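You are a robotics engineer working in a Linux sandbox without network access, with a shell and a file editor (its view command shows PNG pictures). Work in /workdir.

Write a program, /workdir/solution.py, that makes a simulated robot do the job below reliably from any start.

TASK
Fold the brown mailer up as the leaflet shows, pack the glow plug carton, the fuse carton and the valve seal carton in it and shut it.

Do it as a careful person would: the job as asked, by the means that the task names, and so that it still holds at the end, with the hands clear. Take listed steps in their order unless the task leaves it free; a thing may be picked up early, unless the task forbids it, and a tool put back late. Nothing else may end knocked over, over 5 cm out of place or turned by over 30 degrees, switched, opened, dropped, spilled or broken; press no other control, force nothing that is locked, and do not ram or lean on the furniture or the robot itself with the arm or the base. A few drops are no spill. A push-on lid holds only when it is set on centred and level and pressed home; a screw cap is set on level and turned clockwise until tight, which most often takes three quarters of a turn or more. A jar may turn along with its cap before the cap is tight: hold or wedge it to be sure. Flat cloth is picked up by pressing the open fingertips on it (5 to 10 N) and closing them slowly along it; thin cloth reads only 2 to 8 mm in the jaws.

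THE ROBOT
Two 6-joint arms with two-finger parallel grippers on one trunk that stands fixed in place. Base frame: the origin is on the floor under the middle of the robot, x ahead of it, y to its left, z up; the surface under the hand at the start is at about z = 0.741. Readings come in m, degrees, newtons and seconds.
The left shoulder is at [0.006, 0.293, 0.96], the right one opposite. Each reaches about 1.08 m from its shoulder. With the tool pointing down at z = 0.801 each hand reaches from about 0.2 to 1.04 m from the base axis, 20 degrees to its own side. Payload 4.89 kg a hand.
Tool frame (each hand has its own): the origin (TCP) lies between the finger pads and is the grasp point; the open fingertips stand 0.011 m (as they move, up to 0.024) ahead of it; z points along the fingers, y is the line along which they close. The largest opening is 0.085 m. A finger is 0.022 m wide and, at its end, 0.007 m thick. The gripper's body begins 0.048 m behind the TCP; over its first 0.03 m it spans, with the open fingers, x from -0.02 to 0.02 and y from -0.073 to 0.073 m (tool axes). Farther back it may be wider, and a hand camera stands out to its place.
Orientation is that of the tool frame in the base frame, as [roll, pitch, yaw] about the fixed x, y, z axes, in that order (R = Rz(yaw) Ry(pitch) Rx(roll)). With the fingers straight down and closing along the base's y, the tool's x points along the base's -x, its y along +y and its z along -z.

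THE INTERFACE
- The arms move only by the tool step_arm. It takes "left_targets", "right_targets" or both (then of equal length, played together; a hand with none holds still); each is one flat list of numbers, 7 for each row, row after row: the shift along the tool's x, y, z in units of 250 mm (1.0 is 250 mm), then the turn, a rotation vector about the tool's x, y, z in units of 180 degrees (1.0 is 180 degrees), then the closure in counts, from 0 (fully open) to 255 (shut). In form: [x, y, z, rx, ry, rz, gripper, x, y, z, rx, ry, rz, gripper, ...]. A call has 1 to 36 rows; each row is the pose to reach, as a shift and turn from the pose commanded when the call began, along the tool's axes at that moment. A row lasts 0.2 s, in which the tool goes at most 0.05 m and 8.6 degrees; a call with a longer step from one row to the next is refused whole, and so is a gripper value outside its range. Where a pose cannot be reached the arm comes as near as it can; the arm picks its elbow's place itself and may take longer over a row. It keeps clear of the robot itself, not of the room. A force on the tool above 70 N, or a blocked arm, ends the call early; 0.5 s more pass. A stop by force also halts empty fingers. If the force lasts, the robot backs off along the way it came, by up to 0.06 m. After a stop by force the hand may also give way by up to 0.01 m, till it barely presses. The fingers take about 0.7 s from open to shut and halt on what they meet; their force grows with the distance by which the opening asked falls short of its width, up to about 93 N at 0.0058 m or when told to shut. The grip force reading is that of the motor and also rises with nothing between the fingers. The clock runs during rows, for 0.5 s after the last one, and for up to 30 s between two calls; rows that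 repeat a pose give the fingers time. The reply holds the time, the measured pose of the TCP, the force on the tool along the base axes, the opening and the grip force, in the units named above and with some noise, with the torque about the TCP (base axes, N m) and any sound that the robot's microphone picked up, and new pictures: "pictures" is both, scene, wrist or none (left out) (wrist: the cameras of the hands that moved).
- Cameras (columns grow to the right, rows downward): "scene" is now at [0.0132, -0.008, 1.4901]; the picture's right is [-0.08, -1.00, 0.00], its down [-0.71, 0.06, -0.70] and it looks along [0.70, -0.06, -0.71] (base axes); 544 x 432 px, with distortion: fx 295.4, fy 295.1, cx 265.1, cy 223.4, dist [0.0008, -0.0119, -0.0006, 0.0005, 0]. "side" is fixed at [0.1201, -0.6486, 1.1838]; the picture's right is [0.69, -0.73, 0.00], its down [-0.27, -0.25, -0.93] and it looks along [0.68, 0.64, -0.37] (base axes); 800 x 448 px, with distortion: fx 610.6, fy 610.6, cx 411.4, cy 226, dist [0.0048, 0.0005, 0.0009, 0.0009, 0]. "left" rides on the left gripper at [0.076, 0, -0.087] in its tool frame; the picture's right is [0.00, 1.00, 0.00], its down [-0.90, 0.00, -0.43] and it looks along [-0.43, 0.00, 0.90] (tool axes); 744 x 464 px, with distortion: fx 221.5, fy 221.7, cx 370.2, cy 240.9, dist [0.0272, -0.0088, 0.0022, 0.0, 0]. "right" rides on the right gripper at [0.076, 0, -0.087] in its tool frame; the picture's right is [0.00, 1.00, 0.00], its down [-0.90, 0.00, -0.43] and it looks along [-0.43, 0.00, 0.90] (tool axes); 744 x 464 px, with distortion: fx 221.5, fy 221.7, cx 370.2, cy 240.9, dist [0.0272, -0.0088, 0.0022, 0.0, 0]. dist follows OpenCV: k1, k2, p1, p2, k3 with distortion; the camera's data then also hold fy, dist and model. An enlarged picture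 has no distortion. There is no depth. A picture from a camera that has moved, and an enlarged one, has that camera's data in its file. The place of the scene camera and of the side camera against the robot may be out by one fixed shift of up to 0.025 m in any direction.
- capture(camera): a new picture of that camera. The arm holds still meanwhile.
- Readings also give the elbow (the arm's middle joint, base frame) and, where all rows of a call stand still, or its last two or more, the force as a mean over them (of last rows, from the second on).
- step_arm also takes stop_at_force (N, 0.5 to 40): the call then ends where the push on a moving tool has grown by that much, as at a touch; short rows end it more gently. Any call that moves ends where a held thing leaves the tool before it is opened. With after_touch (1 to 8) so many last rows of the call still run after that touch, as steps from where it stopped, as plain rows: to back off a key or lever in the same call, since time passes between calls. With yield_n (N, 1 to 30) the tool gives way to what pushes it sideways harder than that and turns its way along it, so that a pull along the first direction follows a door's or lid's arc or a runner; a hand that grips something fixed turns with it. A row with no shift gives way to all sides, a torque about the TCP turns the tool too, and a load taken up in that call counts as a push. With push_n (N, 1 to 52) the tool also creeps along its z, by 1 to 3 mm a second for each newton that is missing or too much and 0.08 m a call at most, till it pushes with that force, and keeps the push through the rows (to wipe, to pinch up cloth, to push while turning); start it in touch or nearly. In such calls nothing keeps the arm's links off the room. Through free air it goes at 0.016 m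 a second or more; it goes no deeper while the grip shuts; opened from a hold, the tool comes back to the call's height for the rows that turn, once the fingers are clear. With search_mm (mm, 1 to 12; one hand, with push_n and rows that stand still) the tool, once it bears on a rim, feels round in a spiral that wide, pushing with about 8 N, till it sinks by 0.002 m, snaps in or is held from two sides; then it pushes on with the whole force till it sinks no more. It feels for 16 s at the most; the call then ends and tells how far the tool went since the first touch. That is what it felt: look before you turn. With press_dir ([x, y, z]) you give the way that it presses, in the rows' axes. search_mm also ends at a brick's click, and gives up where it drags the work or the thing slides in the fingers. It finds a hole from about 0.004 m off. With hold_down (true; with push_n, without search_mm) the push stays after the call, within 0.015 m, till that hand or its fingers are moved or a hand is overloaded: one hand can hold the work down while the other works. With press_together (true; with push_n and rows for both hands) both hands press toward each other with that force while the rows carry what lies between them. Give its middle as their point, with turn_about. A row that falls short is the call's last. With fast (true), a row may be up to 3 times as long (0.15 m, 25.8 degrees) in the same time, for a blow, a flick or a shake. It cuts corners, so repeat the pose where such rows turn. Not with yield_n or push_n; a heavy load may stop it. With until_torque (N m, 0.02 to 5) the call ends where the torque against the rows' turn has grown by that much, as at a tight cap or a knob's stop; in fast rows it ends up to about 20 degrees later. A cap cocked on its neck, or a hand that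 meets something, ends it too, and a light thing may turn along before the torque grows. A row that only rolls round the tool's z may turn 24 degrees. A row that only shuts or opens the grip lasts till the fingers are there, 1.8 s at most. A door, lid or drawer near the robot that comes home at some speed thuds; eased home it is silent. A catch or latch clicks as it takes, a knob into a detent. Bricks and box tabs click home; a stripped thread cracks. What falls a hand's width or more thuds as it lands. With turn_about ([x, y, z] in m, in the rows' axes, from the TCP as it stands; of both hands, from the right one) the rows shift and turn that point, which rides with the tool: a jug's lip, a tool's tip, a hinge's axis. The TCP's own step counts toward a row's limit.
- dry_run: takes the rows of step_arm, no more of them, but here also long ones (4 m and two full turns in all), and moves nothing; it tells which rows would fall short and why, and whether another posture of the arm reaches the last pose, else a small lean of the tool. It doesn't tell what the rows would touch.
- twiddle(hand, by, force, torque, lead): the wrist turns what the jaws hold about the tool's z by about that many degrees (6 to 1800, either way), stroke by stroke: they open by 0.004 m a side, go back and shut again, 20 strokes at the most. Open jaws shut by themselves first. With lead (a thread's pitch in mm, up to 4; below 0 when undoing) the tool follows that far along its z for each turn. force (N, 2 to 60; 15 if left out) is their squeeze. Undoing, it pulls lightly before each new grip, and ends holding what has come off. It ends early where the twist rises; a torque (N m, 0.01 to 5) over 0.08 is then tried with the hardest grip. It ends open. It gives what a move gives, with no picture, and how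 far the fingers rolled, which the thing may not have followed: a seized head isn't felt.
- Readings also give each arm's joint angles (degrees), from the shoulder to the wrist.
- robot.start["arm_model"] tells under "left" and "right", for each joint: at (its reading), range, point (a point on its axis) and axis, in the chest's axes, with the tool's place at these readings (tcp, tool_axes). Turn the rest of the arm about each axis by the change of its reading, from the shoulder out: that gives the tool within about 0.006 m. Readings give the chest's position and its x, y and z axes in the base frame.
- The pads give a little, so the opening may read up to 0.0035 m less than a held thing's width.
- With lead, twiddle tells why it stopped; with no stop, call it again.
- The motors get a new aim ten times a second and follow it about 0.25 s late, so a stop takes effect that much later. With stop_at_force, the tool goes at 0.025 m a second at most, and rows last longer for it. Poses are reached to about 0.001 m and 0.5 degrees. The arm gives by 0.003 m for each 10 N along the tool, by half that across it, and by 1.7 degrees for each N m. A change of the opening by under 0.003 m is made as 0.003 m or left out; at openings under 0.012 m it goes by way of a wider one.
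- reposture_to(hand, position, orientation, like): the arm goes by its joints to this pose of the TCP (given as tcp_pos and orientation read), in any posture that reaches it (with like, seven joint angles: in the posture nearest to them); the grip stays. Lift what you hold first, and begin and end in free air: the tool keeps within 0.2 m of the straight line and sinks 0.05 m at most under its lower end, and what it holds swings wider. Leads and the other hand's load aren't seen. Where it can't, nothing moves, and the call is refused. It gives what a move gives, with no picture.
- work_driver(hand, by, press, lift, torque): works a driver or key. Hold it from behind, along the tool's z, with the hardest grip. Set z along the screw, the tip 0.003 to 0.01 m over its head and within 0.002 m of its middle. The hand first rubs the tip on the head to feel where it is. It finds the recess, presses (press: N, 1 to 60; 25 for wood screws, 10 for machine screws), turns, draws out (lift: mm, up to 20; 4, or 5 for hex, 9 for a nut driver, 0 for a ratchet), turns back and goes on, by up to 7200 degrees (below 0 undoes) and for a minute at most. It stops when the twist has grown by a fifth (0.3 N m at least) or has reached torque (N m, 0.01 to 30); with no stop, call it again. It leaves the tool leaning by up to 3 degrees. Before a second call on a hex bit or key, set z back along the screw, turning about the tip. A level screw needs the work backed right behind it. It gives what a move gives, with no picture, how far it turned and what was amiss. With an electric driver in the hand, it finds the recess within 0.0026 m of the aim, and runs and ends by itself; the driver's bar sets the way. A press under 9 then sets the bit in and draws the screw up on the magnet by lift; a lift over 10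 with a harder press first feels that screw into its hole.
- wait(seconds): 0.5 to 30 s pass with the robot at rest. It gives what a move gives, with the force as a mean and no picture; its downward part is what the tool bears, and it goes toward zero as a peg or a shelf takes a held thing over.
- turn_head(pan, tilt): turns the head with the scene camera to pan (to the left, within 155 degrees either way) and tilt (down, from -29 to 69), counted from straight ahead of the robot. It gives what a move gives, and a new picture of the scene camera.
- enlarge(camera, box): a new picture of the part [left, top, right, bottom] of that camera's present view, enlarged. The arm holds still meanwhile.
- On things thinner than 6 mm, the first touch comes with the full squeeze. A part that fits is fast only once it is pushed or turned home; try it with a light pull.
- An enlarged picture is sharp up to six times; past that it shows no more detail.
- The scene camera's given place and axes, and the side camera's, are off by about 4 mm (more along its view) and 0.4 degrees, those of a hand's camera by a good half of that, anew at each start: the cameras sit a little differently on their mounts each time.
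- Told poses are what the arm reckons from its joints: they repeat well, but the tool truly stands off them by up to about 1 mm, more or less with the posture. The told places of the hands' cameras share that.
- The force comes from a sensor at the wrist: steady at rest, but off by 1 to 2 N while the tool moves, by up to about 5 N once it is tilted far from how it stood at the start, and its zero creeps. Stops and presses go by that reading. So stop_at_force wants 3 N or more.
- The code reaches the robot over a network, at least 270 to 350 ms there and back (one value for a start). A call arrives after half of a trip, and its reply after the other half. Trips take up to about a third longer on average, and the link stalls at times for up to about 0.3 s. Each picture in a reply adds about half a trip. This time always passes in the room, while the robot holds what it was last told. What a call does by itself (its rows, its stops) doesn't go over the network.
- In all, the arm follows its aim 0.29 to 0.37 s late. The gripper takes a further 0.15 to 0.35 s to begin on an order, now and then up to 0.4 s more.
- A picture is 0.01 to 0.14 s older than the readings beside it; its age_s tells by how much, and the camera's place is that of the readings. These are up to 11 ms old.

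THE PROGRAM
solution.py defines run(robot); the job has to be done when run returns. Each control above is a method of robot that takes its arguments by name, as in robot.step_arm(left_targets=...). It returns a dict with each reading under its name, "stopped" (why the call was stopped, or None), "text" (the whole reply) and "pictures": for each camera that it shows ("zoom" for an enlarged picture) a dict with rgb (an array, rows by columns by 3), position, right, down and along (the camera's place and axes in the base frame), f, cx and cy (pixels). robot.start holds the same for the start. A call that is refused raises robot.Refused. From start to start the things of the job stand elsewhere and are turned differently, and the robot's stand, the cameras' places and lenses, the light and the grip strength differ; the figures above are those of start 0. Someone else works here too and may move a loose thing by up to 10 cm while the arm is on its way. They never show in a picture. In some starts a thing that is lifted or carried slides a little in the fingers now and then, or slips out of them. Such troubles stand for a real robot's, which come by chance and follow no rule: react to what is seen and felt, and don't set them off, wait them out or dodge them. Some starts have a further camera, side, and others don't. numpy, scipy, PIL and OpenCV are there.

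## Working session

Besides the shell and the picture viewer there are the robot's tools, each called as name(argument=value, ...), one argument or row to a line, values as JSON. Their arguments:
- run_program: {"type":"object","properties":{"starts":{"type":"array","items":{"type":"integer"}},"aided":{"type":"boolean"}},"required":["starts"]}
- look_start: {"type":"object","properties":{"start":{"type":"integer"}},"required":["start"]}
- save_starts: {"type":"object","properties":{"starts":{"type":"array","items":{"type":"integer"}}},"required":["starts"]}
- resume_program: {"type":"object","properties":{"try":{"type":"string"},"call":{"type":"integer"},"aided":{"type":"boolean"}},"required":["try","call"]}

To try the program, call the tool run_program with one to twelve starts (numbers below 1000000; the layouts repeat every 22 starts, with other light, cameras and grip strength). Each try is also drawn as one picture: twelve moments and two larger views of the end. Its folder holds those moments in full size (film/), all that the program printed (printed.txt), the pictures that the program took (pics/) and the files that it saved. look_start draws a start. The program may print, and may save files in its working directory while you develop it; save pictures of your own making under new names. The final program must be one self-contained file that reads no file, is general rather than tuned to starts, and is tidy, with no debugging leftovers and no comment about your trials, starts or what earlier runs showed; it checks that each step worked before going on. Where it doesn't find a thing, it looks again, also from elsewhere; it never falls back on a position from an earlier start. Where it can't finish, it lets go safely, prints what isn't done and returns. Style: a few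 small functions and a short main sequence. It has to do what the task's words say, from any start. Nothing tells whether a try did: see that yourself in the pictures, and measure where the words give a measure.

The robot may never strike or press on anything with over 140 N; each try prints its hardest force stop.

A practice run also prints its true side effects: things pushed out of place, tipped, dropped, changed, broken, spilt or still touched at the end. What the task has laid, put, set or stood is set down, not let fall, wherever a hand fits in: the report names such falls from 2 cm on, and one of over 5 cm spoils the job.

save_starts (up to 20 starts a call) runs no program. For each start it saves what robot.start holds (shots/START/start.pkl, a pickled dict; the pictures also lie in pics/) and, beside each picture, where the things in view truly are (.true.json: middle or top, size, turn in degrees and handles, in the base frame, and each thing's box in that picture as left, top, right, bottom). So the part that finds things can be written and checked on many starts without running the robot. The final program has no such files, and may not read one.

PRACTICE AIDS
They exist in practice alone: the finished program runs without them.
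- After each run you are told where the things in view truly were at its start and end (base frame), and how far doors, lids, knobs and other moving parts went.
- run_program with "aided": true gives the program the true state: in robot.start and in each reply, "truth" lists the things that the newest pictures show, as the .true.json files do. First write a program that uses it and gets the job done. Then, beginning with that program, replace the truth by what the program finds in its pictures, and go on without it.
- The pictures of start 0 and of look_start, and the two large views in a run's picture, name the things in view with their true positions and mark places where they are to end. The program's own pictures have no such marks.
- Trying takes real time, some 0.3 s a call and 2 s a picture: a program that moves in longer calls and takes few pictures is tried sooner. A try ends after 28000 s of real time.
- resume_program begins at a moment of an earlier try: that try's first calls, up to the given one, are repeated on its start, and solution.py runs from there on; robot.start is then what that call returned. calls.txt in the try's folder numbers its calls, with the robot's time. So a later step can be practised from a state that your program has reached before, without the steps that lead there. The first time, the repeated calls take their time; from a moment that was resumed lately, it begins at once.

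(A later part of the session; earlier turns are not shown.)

```bash
cd /workdir && ls && ls runs | tail -20 && wc -l src/*.py && cat src/1core.py
```

```text
base.py
chk.py
geo.py
last.sh
lg.sh
main.py
mk.sh
model.py
old
old_base.py
pics
runs
shots
solution.py
src
start0
steps.py
tmp
tools.py
vis.py
z.sh
020_start11
021_start11
022_start11
023_start11
024_start11
025_start11
026_start11
028_start0
029_start0
030_start0
031_start20
032_start26
032_start4
033_start26
034_start26
035_start26
036_start0
036_start14
036_start16
036_start21
  246 src/1core.py
   56 src/2stub.py
  547 src/3steps.py
   34 src/4main.py
   68 src/9dev.py
  951 total
"""Fold the brown mailer, pack the three cartons in it and shut it.

Lengths are in millimetres, angles in degrees and forces in newtons. A thing's own axes are
u (to the right), v (away from the robot, toward the mailer's lid) and z (up from the table).
"""
import re
from itertools import permutations

import cv2
import numpy as np
from scipy.spatial.distance import cdist
from scipy.spatial.transform import Rotation

HANDS = ("left", "right")
SIDE = {"left": -1, "right": 1}
OTHER = {"left": "right", "right": "left"}
UP = (0, 0, 1)
ARM_BASE = {"left": (60, 420), "right": (60, -420)}
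WRIST_REACH = 880


class Unfinished(Exception):
    """A part of the job could not be done."""


# ---------------------------------------------------------------- geometry

def vec(*values):
    return np.array(values, float)


def sin(angle):
    return np.sin(np.radians(angle))


def cos(angle):
    return np.cos(np.radians(angle))


def wrap(angle, period=360):
    return (angle + period / 2) % period - period / 2


def turn(axis, angle):
    return cv2.Rodrigues(np.radians(angle) * vec(*axis))[0]


def aim(lean=0, toward=-90, camera=-90, side=1):
    """Attitude of a tool whose wrist leans toward one azimuth, its camera at another; side=-1 mirrors it."""
    if side < 0:
        toward, camera = 180 - toward, 180 - camera
    return turn((-sin(toward), cos(toward), 0), lean) @ turn(UP, camera) @ np.diag([1.0, -1, -1])


def tip_reach(opening):
    """How far the fingertips stand ahead of the TCP."""
    return np.sqrt(56.7 ** 2 - (opening / 2 - 6.4) ** 2) - 32.3


def tip_radius(attitude, direction=UP):
    """How far a fingertip's corner stands out from its middle in a direction."""
    return np.abs(vec(*direction) @ attitude) @ (11, 6.5, 0)


def spare_reach(hand, pose):
    wrist = pose[0] - 242 * pose[1][:, 2]
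    return WRIST_REACH - np.linalg.norm(wrist[:2] - ARM_BASE[hand])


def subdivide(pose, way, step):
    """Poses along a way, each within one row of the one before."""
    path = []
    for goal in way:
        shift, spin = goal[0] - pose[0], Rotation.from_matrix(pose[1].T @ goal[1]).as_rotvec(degrees=True)
        count = int(np.ceil(max(1, np.linalg.norm(shift) / step, np.linalg.norm(spin) / 8.01)))
        for k in np.arange(1, count + 1) / count:
            path.append((pose[0] + k * shift, pose[1] @ turn(spin, k), pose[2] + k * (goal[2] - pose[2])))
        pose = goal
    return path


# ---------------------------------------------------------------- arms

class Arms:
    """Moves the hands through poses (TCP, attitude, opening) given in the base frame."""

    def __init__(self, robot):
        self.robot, self.reading, self.clicks = robot, robot.start, 0
        self.goal = {hand: (*self.measured(hand), np.clip(self.opening(hand), 0, 85)) for hand in HANDS}
        self.unloaded = dict.fromkeys(HANDS, 0)

    def measured(self, hand):
        attitude = Rotation.from_euler("xyz", self.reading[hand + "_orientation"], degrees=True)
        return 1000 * vec(*self.reading[hand + "_tcp_pos"]), attitude.as_matrix()

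    def opening(self, hand):
        return 1000 * self.reading[hand + "_gripper_width"]

    def squeeze(self, hand):
        return self.reading[hand + "_grasp_force"]

    def tare(self, hand):
        self.unloaded[hand] = self.reading[hand + "_ft_force"][2]

    def load(self, hand):
        return self.reading[hand + "_ft_force"][2] - self.unloaded[hand]

    def sync(self, hand):
        self.goal[hand] = (*self.measured(hand), self.goal[hand][2])

    def send(self, batch, **options):
        for hand, path in batch.items():
            origin, axes, _ = self.goal[hand]
            rows = [(*(place - origin) @ axes / 250, *Rotation.from_matrix(axes.T @ attitude).as_rotvec() / np.pi,
                     round(255 - 3 * opening)) for place, attitude, opening in path]
            options[hand + "_targets"] = np.ravel(rows).tolist()
        self.reading = self.robot.step_arm(**options)
        self.clicks += self.reading["text"].count("click")
        row = re.search(r"row (\d+)", self.reading["stopped"] or "")
        done = int(row.group(1)) if row else len(path)
        self.goal.update({hand: path[done - 1] for hand, path in batch.items()})
        return done

    def move(self, ways, step=45, **options):
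        """Play the hands' ways together; tells whether a touch (stop_at_force) ended them."""
        paths = {hand: subdivide(self.goal[hand], way, step) for hand, way in ways.items()}
        while any(paths.values()):
            paths = {hand: subdivide(self.goal[hand], path, 48) for hand, path in paths.items() if path}
            count = min(36, max(map(len, paths.values())))
            done = self.send({hand: (path + path[-1:] * count)[:count] for hand, path in paths.items()}, **options)
            paths = {hand: path[done:] for hand, path in paths.items()}
            stopped = self.reading["stopped"]
            for hand in HANDS:
                if stopped:
                    paths[hand] = [self.goal[hand]] + paths.get(hand, [])
                if stopped or f"{hand} hand out of reach" in self.reading["text"]:
                    self.sync(hand)
            if stopped and "left the tool" not in stopped:
                if "stop_at_force" in options:
                    return True
                raise Unfinished("a hand met something in its way")
        return False

    def jaws(self, hand, opening):
        self.move({hand: [(*self.goal[hand][:2], opening)]})

    def bear(self, force, *hands):
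        """Sink or rise until the hands press down with this force."""
        for _ in range(4):
            excess = {hand: self.load(hand) - force for hand in hands}
            ways = {hand: [(self.goal[hand][0] + (0, 0, np.clip(0.3 * extra, -4, 6)), *self.goal[hand][1:])]
                    for hand, extra in excess.items() if abs(extra) > 1 + 0.15 * force}
            self.move(ways, step=2)


class Frame:
    """A thing's place on the table. Its poses are (fingertips, attitude, opening) in its own axes."""

    def __init__(self, arms, origin, yaw, scale=1):
        self.arms, self.origin, self.yaw, self.scale = arms, vec(*origin), yaw, scale

    def at(self, points):
        return self.origin + self.scale * np.asarray(points) @ turn(UP, -self.yaw)

    def local(self, points):
        return (points - self.origin) @ turn(UP, self.yaw) / self.scale

    def pose(self, tip, attitude, opening=0):
        attitude = turn(UP, self.yaw) @ attitude
        return self.at(tip) - attitude[:, 2] * tip_reach(opening), attitude, opening

    def tip(self, hand):
        place, attitude, opening = self.arms.goal[hand]
        return self.local(place + attitude[:, 2] * tip_reach(opening)), turn(UP, -self.yaw) @ attitude, opening

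    def move(self, ways, **options):
        return self.arms.move({hand: [self.pose(*pose) for pose in way] for hand, way in ways.items()}, **options)

    def go(self, hand, *way, **options):
        return self.move({hand: way}, **options)

    def sweep(self, hand, path, start, end, rows, **options):
        """Follow the poses that a function gives from one value to another."""
        self.go(hand, *map(path, np.linspace(start, end, rows + 1)[1:]), **options)

    def shift(self, hand, by, **options):
        return self.go(hand, offset(self.tip(hand), *by), **options)


def offset(pose, *by):
    return (pose[0] + vec(*by), *pose[1:])


# ---------------------------------------------------------------- the blank

def strip(u0, u1, v0, v1):
    return [(u0, v0), (u1, v0), (u1, v1), (u0, v1)]


def die_cut():
    """The panels as name: (parent, a point on the crease, the crease's axis, convex outline)."""
    panels = {
        "floor": (None, (0, 0), (0, 0), strip(-98.3, 98.3, -56.5, 56.5)),
        "front wall": ("floor", (0, -56.5), (-1, 0), strip(-95, 95, -125.2, -56.5)),
        "back wall": ("floor", (0, 56.5), (1, 0), strip(-95, 95, 56.5, 125.2)),
        "lid": ("back wall", (0, 125.2), (1, 0), strip(-88, 88, 125.2, 235.2)),
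        "tuck flap": ("lid", (0, 235.2), (1, 0), [(-83, 235.2), (83, 235.2), (83, 280), (77, 291), (63, 297),
                                                  (-63, 297), (-77, 291), (-83, 280)]),
    }
    ear = vec((94.9, 60), (149, 60), (149, 108.5), (124, 123), (94.9, 124.5))
    wing = [(87.2, 127), (112, 136), (135, 152), (149, 172), (149, 206), (87.2, 226)]
    for hand, side in SIDE.items():
        for name, parent, outline in (("front ear", "front wall", ear * (1, -1)), ("back ear", "back wall", ear),
                                      ("outer wall", "floor", strip(98.3, 167.3, -58.5, 58.5)),
                                      ("wall top", hand + " outer wall", strip(167.3, 174, -54, 54)),
                                      ("inner wall", hand + " wall top", strip(174, 242, -52, 52)),
                                      ("lid wing", "lid", wing)):
            panels[f"{hand} {name}"] = (parent, (side * outline[0][0], 0), (0, -side), vec(*outline) * (side, 1))
    return panels


PANELS = die_cut()
CARD = 3


def placed(name, folds):
    """Rotation and shift that take a panel from the flat blank to where these folds put it."""
    parent, point, axis, _ = PANELS[name]
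    if parent is None:
        return np.eye(3), np.zeros(3)
    rotation, shift = placed(parent, folds)
    point, fold = vec(*point, CARD / 2), turn((*axis, 0), folds.get(name, 0))
    return rotation @ fold, shift + rotation @ (point - fold @ point)


def on_panel(name, points, folds):
    rotation, shift = placed(name, folds)
    return np.asarray(points) @ rotation.T + shift


def behind(name, spot, folds, attitude, gap=0):
    """Pose of shut fingertips against a spot on a panel's outer face."""
    normal = placed(name, folds)[0][:, 2]
    return on_panel(name, (*spot, -gap - tip_radius(attitude, normal)), folds), attitude
```

```bash
cd /workdir && cat src/2stub.py src/4main.py src/9dev.py; cat lg.sh mk.sh z.sh
```

```text
CARTONS = {"valve seal": (140, -1), "fuse": (355, 1), "glow plug": (50, 0)}
OUTLINE = np.array([(*p,0) for *_,o in PANELS.values() for a,b in zip(o,np.roll(o,-1,0)) for p in np.linspace(a,b,int(np.linalg.norm(np.subtract(a,b))/15)+2)])
def project(c,P):
    d=P/1000-c['position']; return np.stack([d@c['right'],d@c['down']],-1)/(d@c['along'])[:,None]*c['f']+(c['cx'],c['cy'])
def close_up(robot,P):
    c=SCENE(robot); q=project(c,P); H,W=c['rgb'].shape[:2]
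    lo,hi=np.maximum(q.min(0)-10,0),np.minimum(q.max(0)+10,(W,H))
    return robot.enlarge(camera='scene',box=[int(x) for x in (*lo,*hi)])
class Carton(Frame):
    def __init__(s,arms,name): s.arms=arms; s.name=name; s.scale=1; s.yaw=-90
    def footprint(s): return s.at(np.array([(u,v,0) for u in (-.5,0,.5) for v in (-.5,-.25,0,.25,.5)])*s.size)
    def look(s,hand):
        true_carton(s,shots('carton',[s.arms.robot.capture(camera=hand)],s)); return True
class Mailer(Frame):
    def corners(s): return s.at(np.vstack([on_panel(n,np.c_[p[3],np.zeros(len(p[3]))],s.folds) for n,p in PANELS.items()]))
    def look(s,*free):
        R=s.arms.robot; P=s.corners()
        if free: P=np.vstack([P,s.at([(u,v,z) for u in(-160,160) for v,z in((-90,0),(120,250))])])
        true_box(s,shots('box',[close_up(R,P)]+[R.capture(camera=h) for h in HANDS],s,free))
    def contains(s,c): return (np.abs(s.local(c.origin)[:2])<(80,50)).all()
    def look_for_cartons(s):
        T=shots('overview',overview(s.arms),s); true_box(s,T)
        for c in s.cartons: true_carton(c,T)
def overview(arms):
    F=Frame(arms,(560,0,1070),-90)
    F.move({h:[((SIDE[h]*200,0,0),aim(22),85)]*3 for h in HANDS})
    return [arms.robot.capture(camera=h) for h in ('scene',)+HANDS]
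def survey(arms):
    box=Mailer(arms,(0,0,0),0); box.folds=dict.fromkeys(PANELS,0); box.cartons=[Carton(arms,n) for n in CARTONS]
    rs=overview(arms); T=shots('overview',rs,box); true_box(box,T); z=box.origin[2]=T['brown mailer']['foot_top_z'][0]*1000
    feel_table(box); log('table felt %.1f true %.1f'%(box.origin[2],z)); box.look()
    F=Frame(arms,(min(box.origin[0],800),*box.origin[1:]),-90)
    F.move({h:[((SIDE[h]*150,0,200),aim(15,0,0,SIDE[h]),85)]*3 for h in HANDS})
    shots('calib',[arms.robot.capture(camera=h) for h in HANDS],box)
    box.look_for_cartons()
    x=np.arange(480,780.); y=np.arange(-400,401,8.); best=(0,)
    for k in np.arange(-0.2,0.2,0.004):
        P=np.stack(np.broadcast_arrays(x[:,None]+k*y,y,box.origin[2]),-1); g=[]
        for r,h in zip(rs[1:],HANDS):
            c=r['pictures'][h]; q=project_old(c,P).astype(np.float32)
            g.append(cv2.remap(np.log(c['rgb'].astype(np.float32)+8),q[...,0],q[...,1],cv2.INTER_LINEAR,borderValue=(np.nan,)*3).mean(-1))
        g=np.concatenate(g,1); step=np.nan_to_num(np.clip(g[4:]-g[:-4],-0.6,0.6)).mean(1); i=step.argmax(); best=max(best,(step[i],x[i+2],k))
    _,x0,k=best; y=np.clip(box.origin[1],-50,50); log('edge',best)
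    table=Frame(arms,(x0+k*y,y,box.origin[2]),-90-np.degrees(np.arctan(k)))
    table.spots=table.at([(u+y,v,0) for u in range(-380,460,20) for v in range(80,240,20)])
    return box,table
def project_old(cam,P):
    d=np.asarray(P,float)/1000-cam['position']; z=np.maximum(d@cam['along'],1e-3)
    x,y=d@cam['right']/z,d@cam['down']/z
    k=cam.get('dist')
    if k is not None:
        r2=np.minimum(x*x+y*y,4.5); s=1+k[0]*r2+k[1]*r2**2+k[4]*r2**3
        x,y=x*s+2*k[2]*x*y+k[3]*(r2+2*x*x), y*s+k[2]*(r2+2*y*y)+2*k[3]*x*y
    return np.clip(np.stack([cam['f']*x+cam['cx'],cam.get('fy',cam['f'])*y+cam['cy']],-1),-9999,9999)


# ---------------------------------------------------------------- the job

def feel_table(box):
    """Take the table's height from a touch on the blank."""
    hand = "left" if box.origin[1] > 0 else "right"
    spot = Frame(box.arms, box.origin, -90)
    spot.go(hand, ((0, 0, 150), aim(15)), ((0, 0, 22), aim(15)), ((0, 0, 22), aim(15)))
    box.arms.tare(hand)
    if not spot.shift(hand, (0, 0, -40), step=2.5, stop_at_force=5):
        raise Unfinished("the table is not where it was seen")
    box.arms.bear(8, hand)
    place, attitude = box.arms.measured(hand)
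    box.origin[2] = place[2] + attitude[2, 2] * tip_reach(0) - tip_radius(attitude) - CARD
    release(box, hand)


def raise_walls(box, table):
    until(lambda: box.folds["back wall"] > 64, lambda: fold_back_wall(box, table), "the back wall is not raised")
    until(lambda: box.folds["front wall"] > 63, lambda: fold_front_wall(box), "the front wall is not raised")


def run(robot):
    arms = Arms(robot)
    try:
        box, table = survey(arms)
        clear_way(box, table)
        raise_walls(box, table)
        prepare_sides(box, table)
        close_sides(box)
        pack(box)
        fold_lid_flaps(box, table)
        shut(box)
    except Unfinished as trouble:
        print("Not done:", trouble)


# ---------------------------------------------------------------- development only
import pickle, sys, time, traceback
np.set_printoptions(precision=1, suppress=True, linewidth=220)
DEV=dict(call=0,log=[],shots=[],scene=None)
def short(n): return ''.join(w[0] for w in n.split())
def log(*a):
    with open('log.txt','a') as f: print(*a,file=f)
def where():
    f=sys._getframe(1); out=[]
    while f and f.f_code.co_name not in('run','job'):
        if f.f_code.co_name not in('send','dev_send','move','go','shift','sweep','until','<lambda>','step','shots','jaws','look','dev_look'): out.append(f.f_code.co_name)
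        f=f.f_back
    return '<'.join(out[:2])
def SCENE(robot):
    if DEV['scene'] is None: DEV['scene']=(robot.start.get('pictures') or {}).get('scene') or robot.capture(camera='scene')['pictures']['scene']
    return DEV['scene']
class Counted:
    def __init__(s,robot): s.r=robot; s.start=robot.start; s.Refused=robot.Refused
    def __getattr__(s,n):
        def f(**k):
            r=getattr(s.r,n)(**k); DEV['call']+=1; r['call']=DEV['call']; return r
        return f
plain_send=Arms.send
def dev_send(s,batch,**o):
    n=plain_send(s,batch,**o); r=s.reading; B=DEV.get('box'); t=f"{DEV['call']} {r['clock']:.0f}s {where()}"
    for h in HANDS:
        F=vec(*r[h+'_ft_force'])
        if B is not None and (h in batch or np.abs(F).max()>7):
            p,R=s.measured(h); w=s.opening(h)
            t+=f" | {h[0]} {B.local(p+R[:,2]*tip_reach(w))} F{(F@turn(UP,B.yaw)).round().astype(int)}"+(f' w{w:.1f} g{s.squeeze(h):.0f}' if w>0.5 else '')
    odd=[l[:170] for l in r['text'].split('\n') if not l.startswith(('clock','left_','right_','chest','head','stops so')) and not any(k in l for k in('joints allow','as much as was asked'))]
    log(t,*(['!!']+odd if odd else [])); return n
Arms.send=dev_send
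def shots(kind,replies,thing,free=()):
    T={t['name']:t for r in replies for t in r.get('truth') or []}
    if isinstance(thing,Mailer): DEV['box']=thing
    pics=[{**{k:v for k,v in c.items() if k!='rgb'},'name':n,'png':cv2.imencode('.png',c['rgb'])[1]} for r in replies for n,c in r['pictures'].items()]
    with open('shots.pkl','ab') as f:
        pickle.dump(dict(kind=kind,call=DEV['call'],where=where(),free=free,truth=T,pics=pics,reading={k:v for k,v in thing.arms.reading.items() if k not in('pictures','text','truth')},
            prior={k:v for k,v in vars(thing).items() if k not in('arms','cartons')}),f)
    return T
def true_pose(T):
    m=T['brown mailer']; a=np.radians(m['yaw']); c=vec(*m['centre']); ang=[]
    for n,t in T.items():
        if 'outer wall' in n or ('wall top' in n and abs(t['centre'][2]-c[2])<0.01):
            d=vec(*t['pivot'])-c; b=np.arctan2(d[1],d[0])+(np.pi if 'left' in n else 0)
            ang.append((b-a+np.pi)%(2*np.pi)-np.pi)
    return c*1000,np.degrees(a+np.clip(np.mean(ang or [0]),-0.008,0.008))
def true_box(B,T):
    if 'brown mailer' not in T: log('   mailer not in truth'); c,yaw=B.origin,B.yaw
    else: c,yaw=true_pose(T)
    d=B.local(c); dy=wrap(yaw-B.yaw); B.origin=vec(*c[:2],B.origin[2]); B.yaw=yaw
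    now={n[13:]:t['now'] for n,t in T.items() if 'now' in t}
    log(f"{DEV['call']}    LOOK {where()} moved {d} {dy:.1f}",*[f'{short(n)}={a:.0f}' for n,a in sorted(now.items()) if abs(a-B.folds[n])>1.5])
    B.folds.update(now)
def true_carton(C,T):
    t=T.get(C.name+' carton')
    if t is None: log('   no truth for',C.name); return
    L,W,H=vec(*t['size'])*1000; C.size=vec(W,L,H); o=vec(*t['centre'][:2],t['foot_top_z'][0])*1000; C.yaw+=wrap(t['yaw']-90-C.yaw,180)
    if np.linalg.norm(o-getattr(C,'origin',0))>1.5: log('   carton',C.name,DEV['box'].local(o),round(C.yaw-DEV['box'].yaw),C.size,'tilt',t['tilt'])
    C.origin=o
job=run
def run(robot):
    try: job(Counted(robot))
    except Exception: print(traceback.format_exc()[-700:])
    B=DEV['box']; print(*[f'{short(n)}={a:.0f}' for n,a in B.folds.items() if abs(a-90)>4 and n!='floor'])
# lg.sh RUN START FROM TO [pattern]
f=$(find /workdir/runs/$1_start$2 -name log.txt); awk -v a=${3:-0} -v b=${4:-99999} '{ if ($1+0>0) n=$1+0; if (n>=a && n<=b) print }' $f | grep -E "${5:-.}" | grep -v "park<[^!]*$" | sed -E 's/\[ +/[/g; s/ +/ /g; s/\. / /g; s/\.\]/]/g' | cut -c1-${6:-210}
cd /workdir/src; cat 1core.py 2stub.py 3steps.py 4main.py 9dev.py > ../solution.py
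# tile the zoom pictures of a run
python - "$@" <<'P'
import sys,glob,cv2,numpy as np
d=sorted(glob.glob('runs/*'+sys.argv[1]+'*'))[-1]; f=sorted(glob.glob(d+'/pics/*'+(sys.argv[2] if len(sys.argv)>2 else 'zoom')+'.png'))
if len(sys.argv)>3: f=eval('f['+sys.argv[3]+']')
ims=[cv2.imread(x) for x in f]; ims=[cv2.resize(i,(int(i.shape[1]*420/i.shape[0]),420)) for i in ims]
W=max(i.shape[1] for i in ims); ims=[cv2.copyMakeBorder(i,0,0,0,W-i.shape[1],0) for i in ims]; n=2 if W>600 or len(ims) in(2,4) else 3; n=min(n,len(ims))
ims+=[ims[0]*0]*(-len(ims)%n)
cv2.imwrite('tmp/a.png',np.vstack([np.hstack(ims[i:i+n]) for i in range(0,len(ims),n)])); print([x[-14:] for x in f])
P
```

```bash
cd /workdir && cat src/3steps.py
```

```text
# ---------------------------------------------------------------- holding and moving the mailer

def until(done, step, what, tries=3):
    """Repeat a step until its result is there."""
    for _ in range(tries):
        if done():
            return
        step()
    if not done():
        raise Unfinished(what)


def park(box, *hands):
    """Lift the hands clear, to where their cameras see the mailer."""
    view, ways = Frame(box.arms, (min(box.origin[0], 780), *box.origin[1:]), -90), {}
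    for hand in hands:
        pose = view.tip(hand)
        rest = ((SIDE[hand] * 270, -50, 220), aim(15), pose[2])
        ways[hand] = [offset(pose, 0, 0, max(0, 170 - pose[0][2])), rest, rest, rest]
    view.move(ways)
    for hand in hands:
        box.arms.sync(hand)


def press(frame, force, poses, clear=140):
    """Bring the fingertips down on spots, given as poses, and bear on them."""
    poses = {hand: offset(pose, 0, 0, tip_radius(pose[1])) for hand, pose in poses.items()}
    frame.move({hand: [offset(pose, 0, 0, clear)] + [offset(pose, 0, 0, 12)] * 2
                for hand, pose in poses.items()})
    for hand in poses:
        frame.arms.tare(hand)
    frame.move({hand: [offset(pose, 0, 0, -0.25 * force)] for hand, pose in poses.items()}, step=4)
    frame.arms.bear(force, *poses)


def release(box, *hands):
    box.move({hand: [offset(box.tip(hand), 0, 0, 30)] for hand in hands}, step=10)
    park(box, *hands)


def grip_wall(box, hand):
    """Take hold of a finished side wall."""
    side, attitude = SIDE[hand], aim(8)
    box.go(hand, ((side * 190, -50, 150), attitude, 30), ((side * 95, -50, 130), attitude, 30),
           ((side * 95, -32, 90), attitude, 30))
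    box.go(hand, ((side * 95, -25, 37), attitude, 30), step=15)
    box.go(hand, ((side * 95, -25, 34), attitude, 4), step=0.6)
    if not 6 < box.arms.opening(hand) < 14:
        raise Unfinished(f"the {hand} wall is not in the jaws")


def drop_wall(box, hand):
    box.arms.jaws(hand, 30)
    box.shift(hand, (0, -7, 55), step=20)
    box.shift(hand, (SIDE[hand] * 40, -40, 30))
    park(box, hand)


def slide(box, hand, origin, yaw):
    """Move the mailer over the table with the hand that holds it."""
    pose = box.tip(hand)
    box.origin, box.yaw = origin, yaw
    box.go(hand, pose, step=10)


def slide_pressed(box, hand, by):
    box.arms.bear(9, hand)
    slide(box, hand, box.at((0, by, 0)), box.yaw)


# ---------------------------------------------------------------- bringing the blank to the table's edge

OVERHANG = 63
PRESS_SPOTS = vec((0, -91, CARD), (0, 180, CARD), (0, 265, CARD), *[
    (side * u, v, CARD) for side in (-1, 1) for u, v in ((133, 0), (208, 0), (120, 88), (120, -88), (115, 180))])


def route(box, table):
    """Places of the blank on its way; it nears the edge only as it comes square to it."""
    start, swing, places = table.local(box.origin), wrap(table.yaw - box.yaw), []
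    for left in np.linspace(1, 0, 31):
        depth = max(OVERHANG + left * (start[1] - OVERHANG), min(start[1], 180, OVERHANG + 1.2 * left * abs(swing)))
        places.append(Frame(box.arms, table.at((left * start[0], depth, 0)), table.yaw - left * swing, box.scale))
    return places


def stroke(box, table):
    """Fingertip tracks, in the table's axes, that take the blank farthest along its route."""
    tracks = np.stack([table.local(place.at(PRESS_SPOTS)) for place in route(box, table)], axis=1)

    def room(hand, track):
        spare = [spare_reach(hand, table.pose(tip, aim(25, -65, side=SIDE[hand]))) for tip in track]
        return np.minimum(spare, track[:, 1] - 15)

    rooms, options = {hand: [room(hand, track) for track in tracks] for hand in HANDS}, []
    for a, b in permutations(range(len(tracks)), 2):
        margin = np.min([rooms["left"][a], rooms["right"][b], tracks[b, :, 0] - tracks[a, :, 0] - 190], axis=0)
        count = np.argmax(np.append(margin, -1) < 0)
        options.append((count, margin[:count].min(initial=100), a, b))
    count, _, a, b = max(options)
    if count < 2:
        raise Unfinished("the blank lies where the hands cannot move it")
    return {"left": tracks[a, :count], "right": tracks[b, :count]}


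def drag_blank(box, table):
    tracks = stroke(box, table)
    press(table, 9, {hand: (track[0], aim(25, -65, side=SIDE[hand])) for hand, track in tracks.items()})
    table.move({hand: [offset(table.tip(hand), *tip - track[0]) for tip in track[1:]]
                for hand, track in tracks.items()})
    reached = route(box, table)[len(tracks["left"]) - 1]
    box.origin, box.yaw = reached.origin, reached.yaw
    release(box, *HANDS)
    box.look()


def lay_at_edge(box, table):
    """Lay the blank square to the table's edge with its front wall overhanging."""
    def done():
        u, v, _ = table.local(box.origin)
        return abs(u) < 30 and abs(v - OVERHANG) < 4 and abs(wrap(box.yaw - table.yaw)) < 1.5
    until(done, lambda: drag_blank(box, table), "the blank is not at the table's edge", tries=8)


# ---------------------------------------------------------------- front and back walls, ears, side flaps

def rocker(far, near, swing=0):
    """Left hand with one fingertip over the floor and one over the front wall, each at its height."""
    tilt = turn((cos(-135), sin(-135), 0), np.degrees(np.arcsin((near - far) / 86.5)))
    attitude = turn(UP, swing) @ tilt @ aim(50, -135, -135)
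    return vec(-72, -35, CARD + tip_radius(attitude) + far) - 43.25 * attitude[:, 1], attitude, 80


def under_lid(angle, v=262, *attitude):
    return behind("back wall", (60, v), {"back wall": angle}, aim(*attitude or (58, -22)))


def get_under_lid(box):
    """See-saw the blank on the table's edge, put a finger under its far end and pin the floor."""
    start = under_lid(max(12.5, box.folds["back wall"] - 12))
    box.move({"left": [rocker(120, 110), rocker(30, 10), rocker(30, 10)],
              "right": [offset(start, 130, 0, 110), offset(start, 130, 0, 8)]})
    box.arms.tare("left")
    if box.folds["back wall"] < 22:
        box.go("left", rocker(11, -13), step=3)
        box.go("right", start, step=20)
        box.go("left", rocker(2, -12), step=2)
    else:
        box.go("right", start, step=20)
    box.go("left", rocker(-5, 3), *[rocker(-5, 3, swing) for swing in (8, 16, 24, 32, 40)], rocker(-7, -7, 45), step=4)
    box.arms.bear(30, "left")


def fold_back_wall(box, table):
    if box.folds["back wall"] < 8:
        lay_at_edge(box, table)
    get_under_lid(box)
    keys = vec((95, 262, 58, -22, -90), (108, 240, 40, -10, -60), (120, 200, 22, 10, -30),
               (126, 150, 15, 20, -15), (130, 110, 15, 20, -15)).T

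    def over(angle):
        return under_lid(angle, *[np.interp(angle, keys[0], key) for key in keys[1:]])

    box.sweep("right", over, max(14, box.folds["back wall"] - 12), 105, 22)
    box.sweep("right", over, 105, 148, 22)
    box.go("right", under_lid(133, 125, 15, 20, -15), under_lid(115, 150, 30, 0, -50),
           under_lid(95, 170, 55, 0), under_lid(62, 175, 60, 15), step=15)
    box.shift("right", (130, 0, 0))
    box.shift("left", (0, 0, 25), step=10)
    box.shift("left", (0, -30, 30))
    park(box, *HANDS)
    box.look("back wall")


def fold_front_wall(box):
    attitude = aim(48, -135, -135)

    def under(angle):
        return behind("front wall", (-50, -108), {"front wall": angle}, attitude)

    box.go("left", ((-50, -147, 110), attitude), ((-50, -147, 20), attitude))
    press(box, 32, {"right": ((45, 26, CARD), aim(6), 60)})
    box.go("left", ((-50, -147, -32), attitude), ((-50, -108, -32), attitude), step=12)
    box.sweep("left", under, -25, 148, 32)
    box.sweep("left", under, 148, 55, 9)
    box.shift("left", (-20, -20, 30))
    park(box, "left")
    release(box, "right")
    box.look("front wall")


def fold_ear(box, hand, end):
    side, name, angles = SIDE[hand], f"{hand} {end} ear", range(0, 151, 30)
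    v, leans, towards = {"back": (80, (50, 50, 48, 45, 35, 25), (25, 5, -10, -18, -30, -50)),
                         "front": (-80, (50, 48, 45, 40, 25, 14), (-25, -10, 0, 10, 25, 60))}[end]

    def against(angle, gap=0):
        attitude = aim(np.interp(angle, angles, leans), np.interp(angle, angles, towards), side=side)
        return behind(name, (side * 137, v), {"front wall": 75, "back wall": 75, name: angle}, attitude, gap)

    start = against(0, 22)
    box.go(hand, offset(start, side * 45, 0, 130), offset(start, side * 45, 0, 10))
    box.go(hand, start, step=20)
    box.sweep(hand, against, -6, 158, 26, step=8)
    box.sweep(hand, against, 158, 60, 8)
    box.shift(hand, (side * 45, 0, 80))


def fold_ears(box, hand):
    def open_ends():
        return [end for end in ("back", "front") if box.folds[f"{hand} {end} ear"] < 68]

    def step():
        for end in open_ends():
            fold_ear(box, hand, end)
        park(box, hand)
        box.look(f"{hand} back ear", f"{hand} front ear")
    until(lambda: not open_ends(), step, f"the {hand} ears are not folded in")


def crease_side(box, hand):
    """Lift a side flap by the corner that overhangs the table, so that it stays off the table."""
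    side, name = SIDE[hand], hand + " outer wall"
    attitude = aim(50, -42, -70, side)

    def under(angle):
        return behind(name, (side * 152, -40), {name: angle}, attitude)

    start = ((side * 150, -40, -46), attitude)
    box.go(hand, offset(start, side * 30, -38, 140), offset(start, side * 30, -38, 8))
    box.go(hand, start, step=12)
    box.sweep(hand, under, -28, 90, 25)
    box.sweep(hand, under, 90, 30, 8)
    box.shift(hand, (side * 35, -42, 20))
    park(box, hand)
    box.look(name)


def prepare_side(box, table, hand):
    """Fold one side's ears in and raise its flap, while the other hand bears on the floor."""
    holder, side = OTHER[hand], SIDE[hand]

    def depth():
        return table.local(box.at((side * 150, 0, 0)))[1]

    def pull():
        slide_pressed(box, holder, 11 - depth())
        box.arms.bear(28, holder)
        box.look()

    press(box, 28, {holder: ((-side * 38, 8, CARD), aim(15, 0, 0, -side), 30)})
    until(lambda: 2 < depth() < 18, pull, f"the {hand} flap does not overhang the table", tries=4)
    fold_ears(box, hand)
    until(lambda: box.folds[hand + " outer wall"] > 33, lambda: crease_side(box, hand), f"the {hand} flap lies flat")


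def prepare_sides(box, table):
    prepare_side(box, table, "left")
    release(box, "right")
    box.look()
    prepare_side(box, table, "right")
    slide_pressed(box, "left", 90)
    release(box, "left")
    box.look()


# ---------------------------------------------------------------- side walls

def draw_walls_up(box, hand):
    """Bear on one side's ears and pinch them together, which stands the front and back walls up."""
    side = SIDE[hand]

    def on_ears(share):
        return (side * (101 - 7 * share), 0, 67 - 13 * share), aim(0, 0, 0, side), 85 - 64 * share

    box.go(hand, offset(on_ears(0), 0, 0, 100), offset(on_ears(0), 0, 0, 18))
    box.go(hand, on_ears(0), step=4)
    box.sweep(hand, on_ears, 0, 0.7, 6)


def roll_side(box, hand):
    """Stand a side flap up, bend it over the ears and swing its end down inside."""
    side, attitude = SIDE[hand], aim(28)

    def outside(angle):
        return (side * (143.3 + 143.7 * cos(angle)), 15, 143.7 * sin(angle) - 16.5), attitude, 62

    def over(angle):
        return ((side * (135.8 - 54 * sin(angle) + 1.5 * cos(angle)), 15, 75.5 + 54 * cos(angle) + 1.5 * sin(angle)),
                attitude, 62)

    def inside(angle):
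        radius = np.interp(angle, (0, 60, 85), (42, 58, 53))
        inner, outer = 91.6 - radius * cos(angle) - 1.5 * sin(angle), np.interp(angle, (15, 40), (112, 101))
        return (side * (inner + outer) / 2, 15, 75.5 - radius * sin(angle) + 1.5 * cos(angle)), attitude, outer - inner

    rest = box.folds[hand + " outer wall"] - 5
    box.go(hand, offset(outside(rest), side * 15, 0, 110), offset(outside(rest), side * 15, 0, -5))
    box.sweep(hand, outside, rest, 88, 14)
    box.sweep(hand, over, 0, 90, 18)
    box.sweep(hand, inside, 0, 85, 17)


def latch_side(box, hand):
    """Pinch the double wall flat and press its tabs into their slots."""
    arms = box.arms
    clicks = arms.clicks

    def on_wall(height, opening):
        return (SIDE[hand] * 95, 15, height), aim(28), opening

    box.go(hand, on_wall(24, 9), *[on_wall(25, 0)] * 5)
    arms.tare(hand)
    box.go(hand, on_wall(18, 8), step=2)
    for height in range(12, -6, -3):
        box.go(hand, on_wall(height, 8), step=2)
        if arms.load(hand) > (20 if arms.clicks >= clicks + 2 else 50):
            break
    box.go(hand, on_wall(15, 8), on_wall(17, 24), on_wall(30, 24), step=5)
    box.go(hand, on_wall(90, 24), step=15)
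    park(box, hand)


def is_latched(box, hand):
    return box.folds[hand + " outer wall"] > 84 and box.folds[hand + " wall top"] + box.folds[hand + " inner wall"] > 165


def close_side(box, hand):
    def step():
        roll_side(box, hand)
        latch_side(box, hand)
        box.look(hand + " inner wall")
    until(lambda: is_latched(box, hand), step, f"the {hand} wall is not locked", tries=1)


def close_sides(box):
    draw_walls_up(box, "left")
    box.look("front wall", "back wall")
    close_side(box, "right")
    release(box, "left")
    box.look()
    grip_wall(box, "right")
    box.look()
    close_side(box, "left")
    drop_wall(box, "right")
    box.look()


# ---------------------------------------------------------------- cartons

def astride(height, opening):
    return (0, 0, height), aim(15), min(opening, 85)


def draw_nearer(line, hand, height, distance):
    """Slide a far carton toward the arm with the fingertips."""
    press(line, 5, {hand: ((0, 0, height), aim(40))}, clear=100)
    line.shift(hand, (0, -distance, 0), step=10)
    line.shift(hand, (0, 0, 20), step=10)
    line.go(hand, ((0, -100 - distance, 200), aim(15), 85))


def take(carton, hand):
    """Close in on a carton by feel, since a quick or hard grip dents it, and lift it. Tells whether it is held."""
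    arms, planned = carton.arms, carton.origin
    carton.go(hand, offset(astride(200, 85), 0, -35, 0), astride(60, 85), astride(60, 85))
    if not carton.look(hand) or np.linalg.norm(carton.origin - planned) > 15:
        return False
    width, _, height = carton.size
    carton.go(hand, astride(height + 10, width + 20))
    if carton.go(hand, astride(7, width + 20), step=4, stop_at_force=5):
        return False
    carton.go(hand, astride(6, width + 6), step=0.15)
    for opening in width + np.arange(4, -9, -2):
        if arms.squeeze(hand) < 5:
            arms.jaws(hand, opening)
    carton.shift(hand, (0, 0, 30), step=10)
    return holds(arms, hand)


def holds(arms, hand):
    return arms.squeeze(hand) > 2.5


def carry(frame, hand, *way):
    for pose in way:
        if holds(frame.arms, hand):
            frame.go(hand, (*pose, frame.arms.goal[hand][2]), step=30)


def set_down(frame, hand, pose):
    """Lower the held carton until it touches, then let go."""
    carry(frame, hand, offset(pose, 0, 0, 28))
    if holds(frame.arms, hand):
        frame.shift(hand, (0, 0, -30), step=3, stop_at_force=4)
        frame.arms.jaws(hand, frame.arms.opening(hand) + 7)
        frame.shift(hand, -85 * pose[1][:, 2], step=20)


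def handle(carton, box, deliver):
    """One go at getting hold of a carton and delivering it; ends with a look at the result."""
    hand = "left" if carton.origin[1] > box.origin[1] else "right"
    outward = carton.origin[:2] - ARM_BASE[hand]
    line = Frame(box.arms, carton.origin, np.degrees(np.arctan2(outward[1], outward[0])) - 90)
    carton.yaw = line.yaw + wrap(carton.yaw - line.yaw, 180)
    spare = spare_reach(hand, carton.pose(*astride(0, 85)))
    if spare < 0:
        draw_nearer(line, hand, carton.size[2], 40 - spare)
    elif take(carton, hand):
        deliver(hand)
    park(box, hand)
    box.look_for_cartons()


def clear_way(box, table):
    """Set aside the cartons that lie where the blank has to go."""
    def gaps(points):
        return cdist(points, np.vstack([place.at(OUTLINE) for place in route(box, table)])).min(axis=1)

    def in_way():
        return [carton for carton in box.cartons if gaps(carton.footprint()).min() < 18]

    def aside(carton, hand):
        others = [other.origin for other in box.cartons if other is not carton]
        room = np.minimum(gaps(table.spots) - carton.size[1] / 2 - 45, cdist(table.spots, others).min(axis=1) - 115)
        spot = table.spots[np.argmax(10 * np.minimum(room, 0) - np.linalg.norm(table.spots - carton.origin, axis=1))]
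        set_down(table, hand, (table.local(spot) + (0, 0, 6), aim(15)))

    def step():
        carton = in_way()[0]
        handle(carton, box, lambda hand: aside(carton, hand))
    until(lambda: not in_way(), step, "a carton lies in the blank's way", tries=8)


def put_in(carton, box, hand):
    """The two short cartons lie side by side on the floor and the long one across them."""
    side = CARTONS[carton.name][1]
    if side:
        pose = ((side * (61 - carton.size[0] / 2), 3, CARD + 9), turn((0, 1, 0), -8 * side) @ aim(15))
    else:
        layer = max(other.size[2] for other in box.cartons if other is not carton)
        pose = ((0, -14, CARD + layer + 5), aim(15, 0, 0, SIDE[hand]))
    beside = vec(SIDE[hand] * 240, -20, 36), pose[1]
    carry(box, hand, beside)
    box.look()
    carry(box, hand, offset(beside, 0, 0, 62), offset(pose, -12 * side, 0, 98 - pose[0][2]))
    set_down(box, hand, pose)


def pack(box):
    box.look_for_cartons()
    for carton in box.cartons:
        until(lambda: box.contains(carton), lambda: handle(carton, box, lambda hand: put_in(carton, box, hand)),
              f"the {carton.name} carton is not packed", tries=7)


# ---------------------------------------------------------------- lid

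def fold_tuck_flap(box):
    """Pinch the flap with the left hand and bend it forward."""
    def pinch(lid, flap, opening=1, out=0):
        folds = {"back wall": 90, "lid": lid, "tuck flap": flap}
        return on_panel("tuck flap", (-48, 257 + out, CARD / 2), folds), aim(lid + flap, -90, 180), opening

    rest = box.folds["lid"], box.folds["tuck flap"]
    box.go("left", ((-200, 0, 265), aim(0, 0, 180), 50), pinch(*rest, 50, 60))
    box.go("left", pinch(*rest, 50), step=15)
    box.go("left", pinch(*rest))
    box.sweep("left", lambda k: pinch(*np.array(rest) * (1 - k) + vec(-32, 112) * k), 0, 1, 15)
    box.sweep("left", lambda k: pinch(-32 + 40 * k, 112 - 54 * k), 0, 1, 9)
    box.go("left", pinch(8, 58, 40))
    box.go("left", pinch(5, 58, 40, 70), step=15)
    park(box, "left")
    box.look("tuck flap")


def fold_wing(box, hand):
    """Sweep a wing inward with one finger while the other backs the lid."""
    side, attitude = SIDE[hand], aim(55, 0, 0, SIDE[hand])

    def around(angle, gap=0):
        off = 1.5 + 6.3 * sin(angle) + 3.25 * abs(cos(angle)) + gap
        v = 59.75 - 38 * sin(angle) + off * cos(angle)
        opening = np.interp(angle, (90, 130), (62, 58 - v))
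        return (side * (87.2 + 38 * cos(angle) + off * sin(angle)), v + opening / 2, 108), attitude, opening

    start = around(0, 22)
    box.go(hand, offset(start, side * 70, 0, 110), offset(start, side * 70, 0, 30))
    box.go(hand, start, step=20)
    box.sweep(hand, around, 0, 165, 27, step=8)
    box.go(hand, ((side * 53, 33, 108), attitude, 60), ((side * 125, 33, 118), attitude, 60), step=10)
    box.shift(hand, (side * 40, 0, 40))
    park(box, hand)
    box.look(hand + " lid wing")


def fold_lid_flaps(box, table):
    grip_wall(box, "right")
    slide(box, "right", table.at((table.origin[1] - 170, 100, 0)), -90)
    box.look()
    until(lambda: box.folds["tuck flap"] > 45, lambda: fold_tuck_flap(box), "the tuck flap is not folded")
    until(lambda: box.folds["left lid wing"] > 75, lambda: fold_wing(box, "left"), "the left wing is not folded")
    drop_wall(box, "right")
    box.look()
    grip_wall(box, "left")
    box.look()
    until(lambda: box.folds["right lid wing"] > 75, lambda: fold_wing(box, "right"), "the right wing is not folded")
    drop_wall(box, "left")
    box.look()


def straddle(lid, flap, on_flap, on_lid):
    """Left hand with one fingertip on the flap and one on the lid, so far from the crease between them."""
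    folds = {"back wall": 90, "lid": lid, "tuck flap": flap}
    near, far = on_panel("tuck flap", (5, 235.2 + on_flap, 0), folds), on_panel("lid", (5, 235.2 - on_lid, 0), folds)
    span = far - near
    return (near + far) / 2, aim(np.degrees(np.arctan2(span[2], span[1])), -90, 180), np.linalg.norm(span)


def shut_lid(box):
    """Keep the flap bent in while the lid comes down, then press the lid home."""
    lid = max(0, box.folds["lid"] - 2)

    def above(height):
        return on_panel("lid", (5, 240 + height, 8), {"back wall": 90, "lid": lid}), aim(lid, -90, 180), 70

    box.go("left", ((-200, 0, 260), aim(0, 0, 180), 70), above(60))
    box.go("left", above(0), step=8)
    lid = min(lid, 30)
    box.go("left", straddle(lid, 100, 40, 16), straddle(lid, 112, 40, 22), step=4)
    box.sweep("left", lambda angle: straddle(angle, 112 + angle / 10, 40, 22 + angle / 6), lid, 60, 20)
    box.go("left", straddle(66, 100, 30, 30), straddle(70, 70, 30, 30), straddle(80, 35, 28, 30),
           straddle(90, 0, 25, 30), straddle(94, 0, 25, 30), step=4)
    release(box, "left")
    box.look("lid")


def shut(box):
    rim = ((92, 20, 72), aim(42, 0))
    box.go("right", offset(rim, 70, 0, 50))
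    press(box, 22, {"right": rim}, clear=25)
    box.look()
    until(lambda: box.folds["lid"] > 85 and box.folds["tuck flap"] > 80, lambda: shut_lid(box), "the lid is not shut")
    release(box, "right")
    box.look()
```

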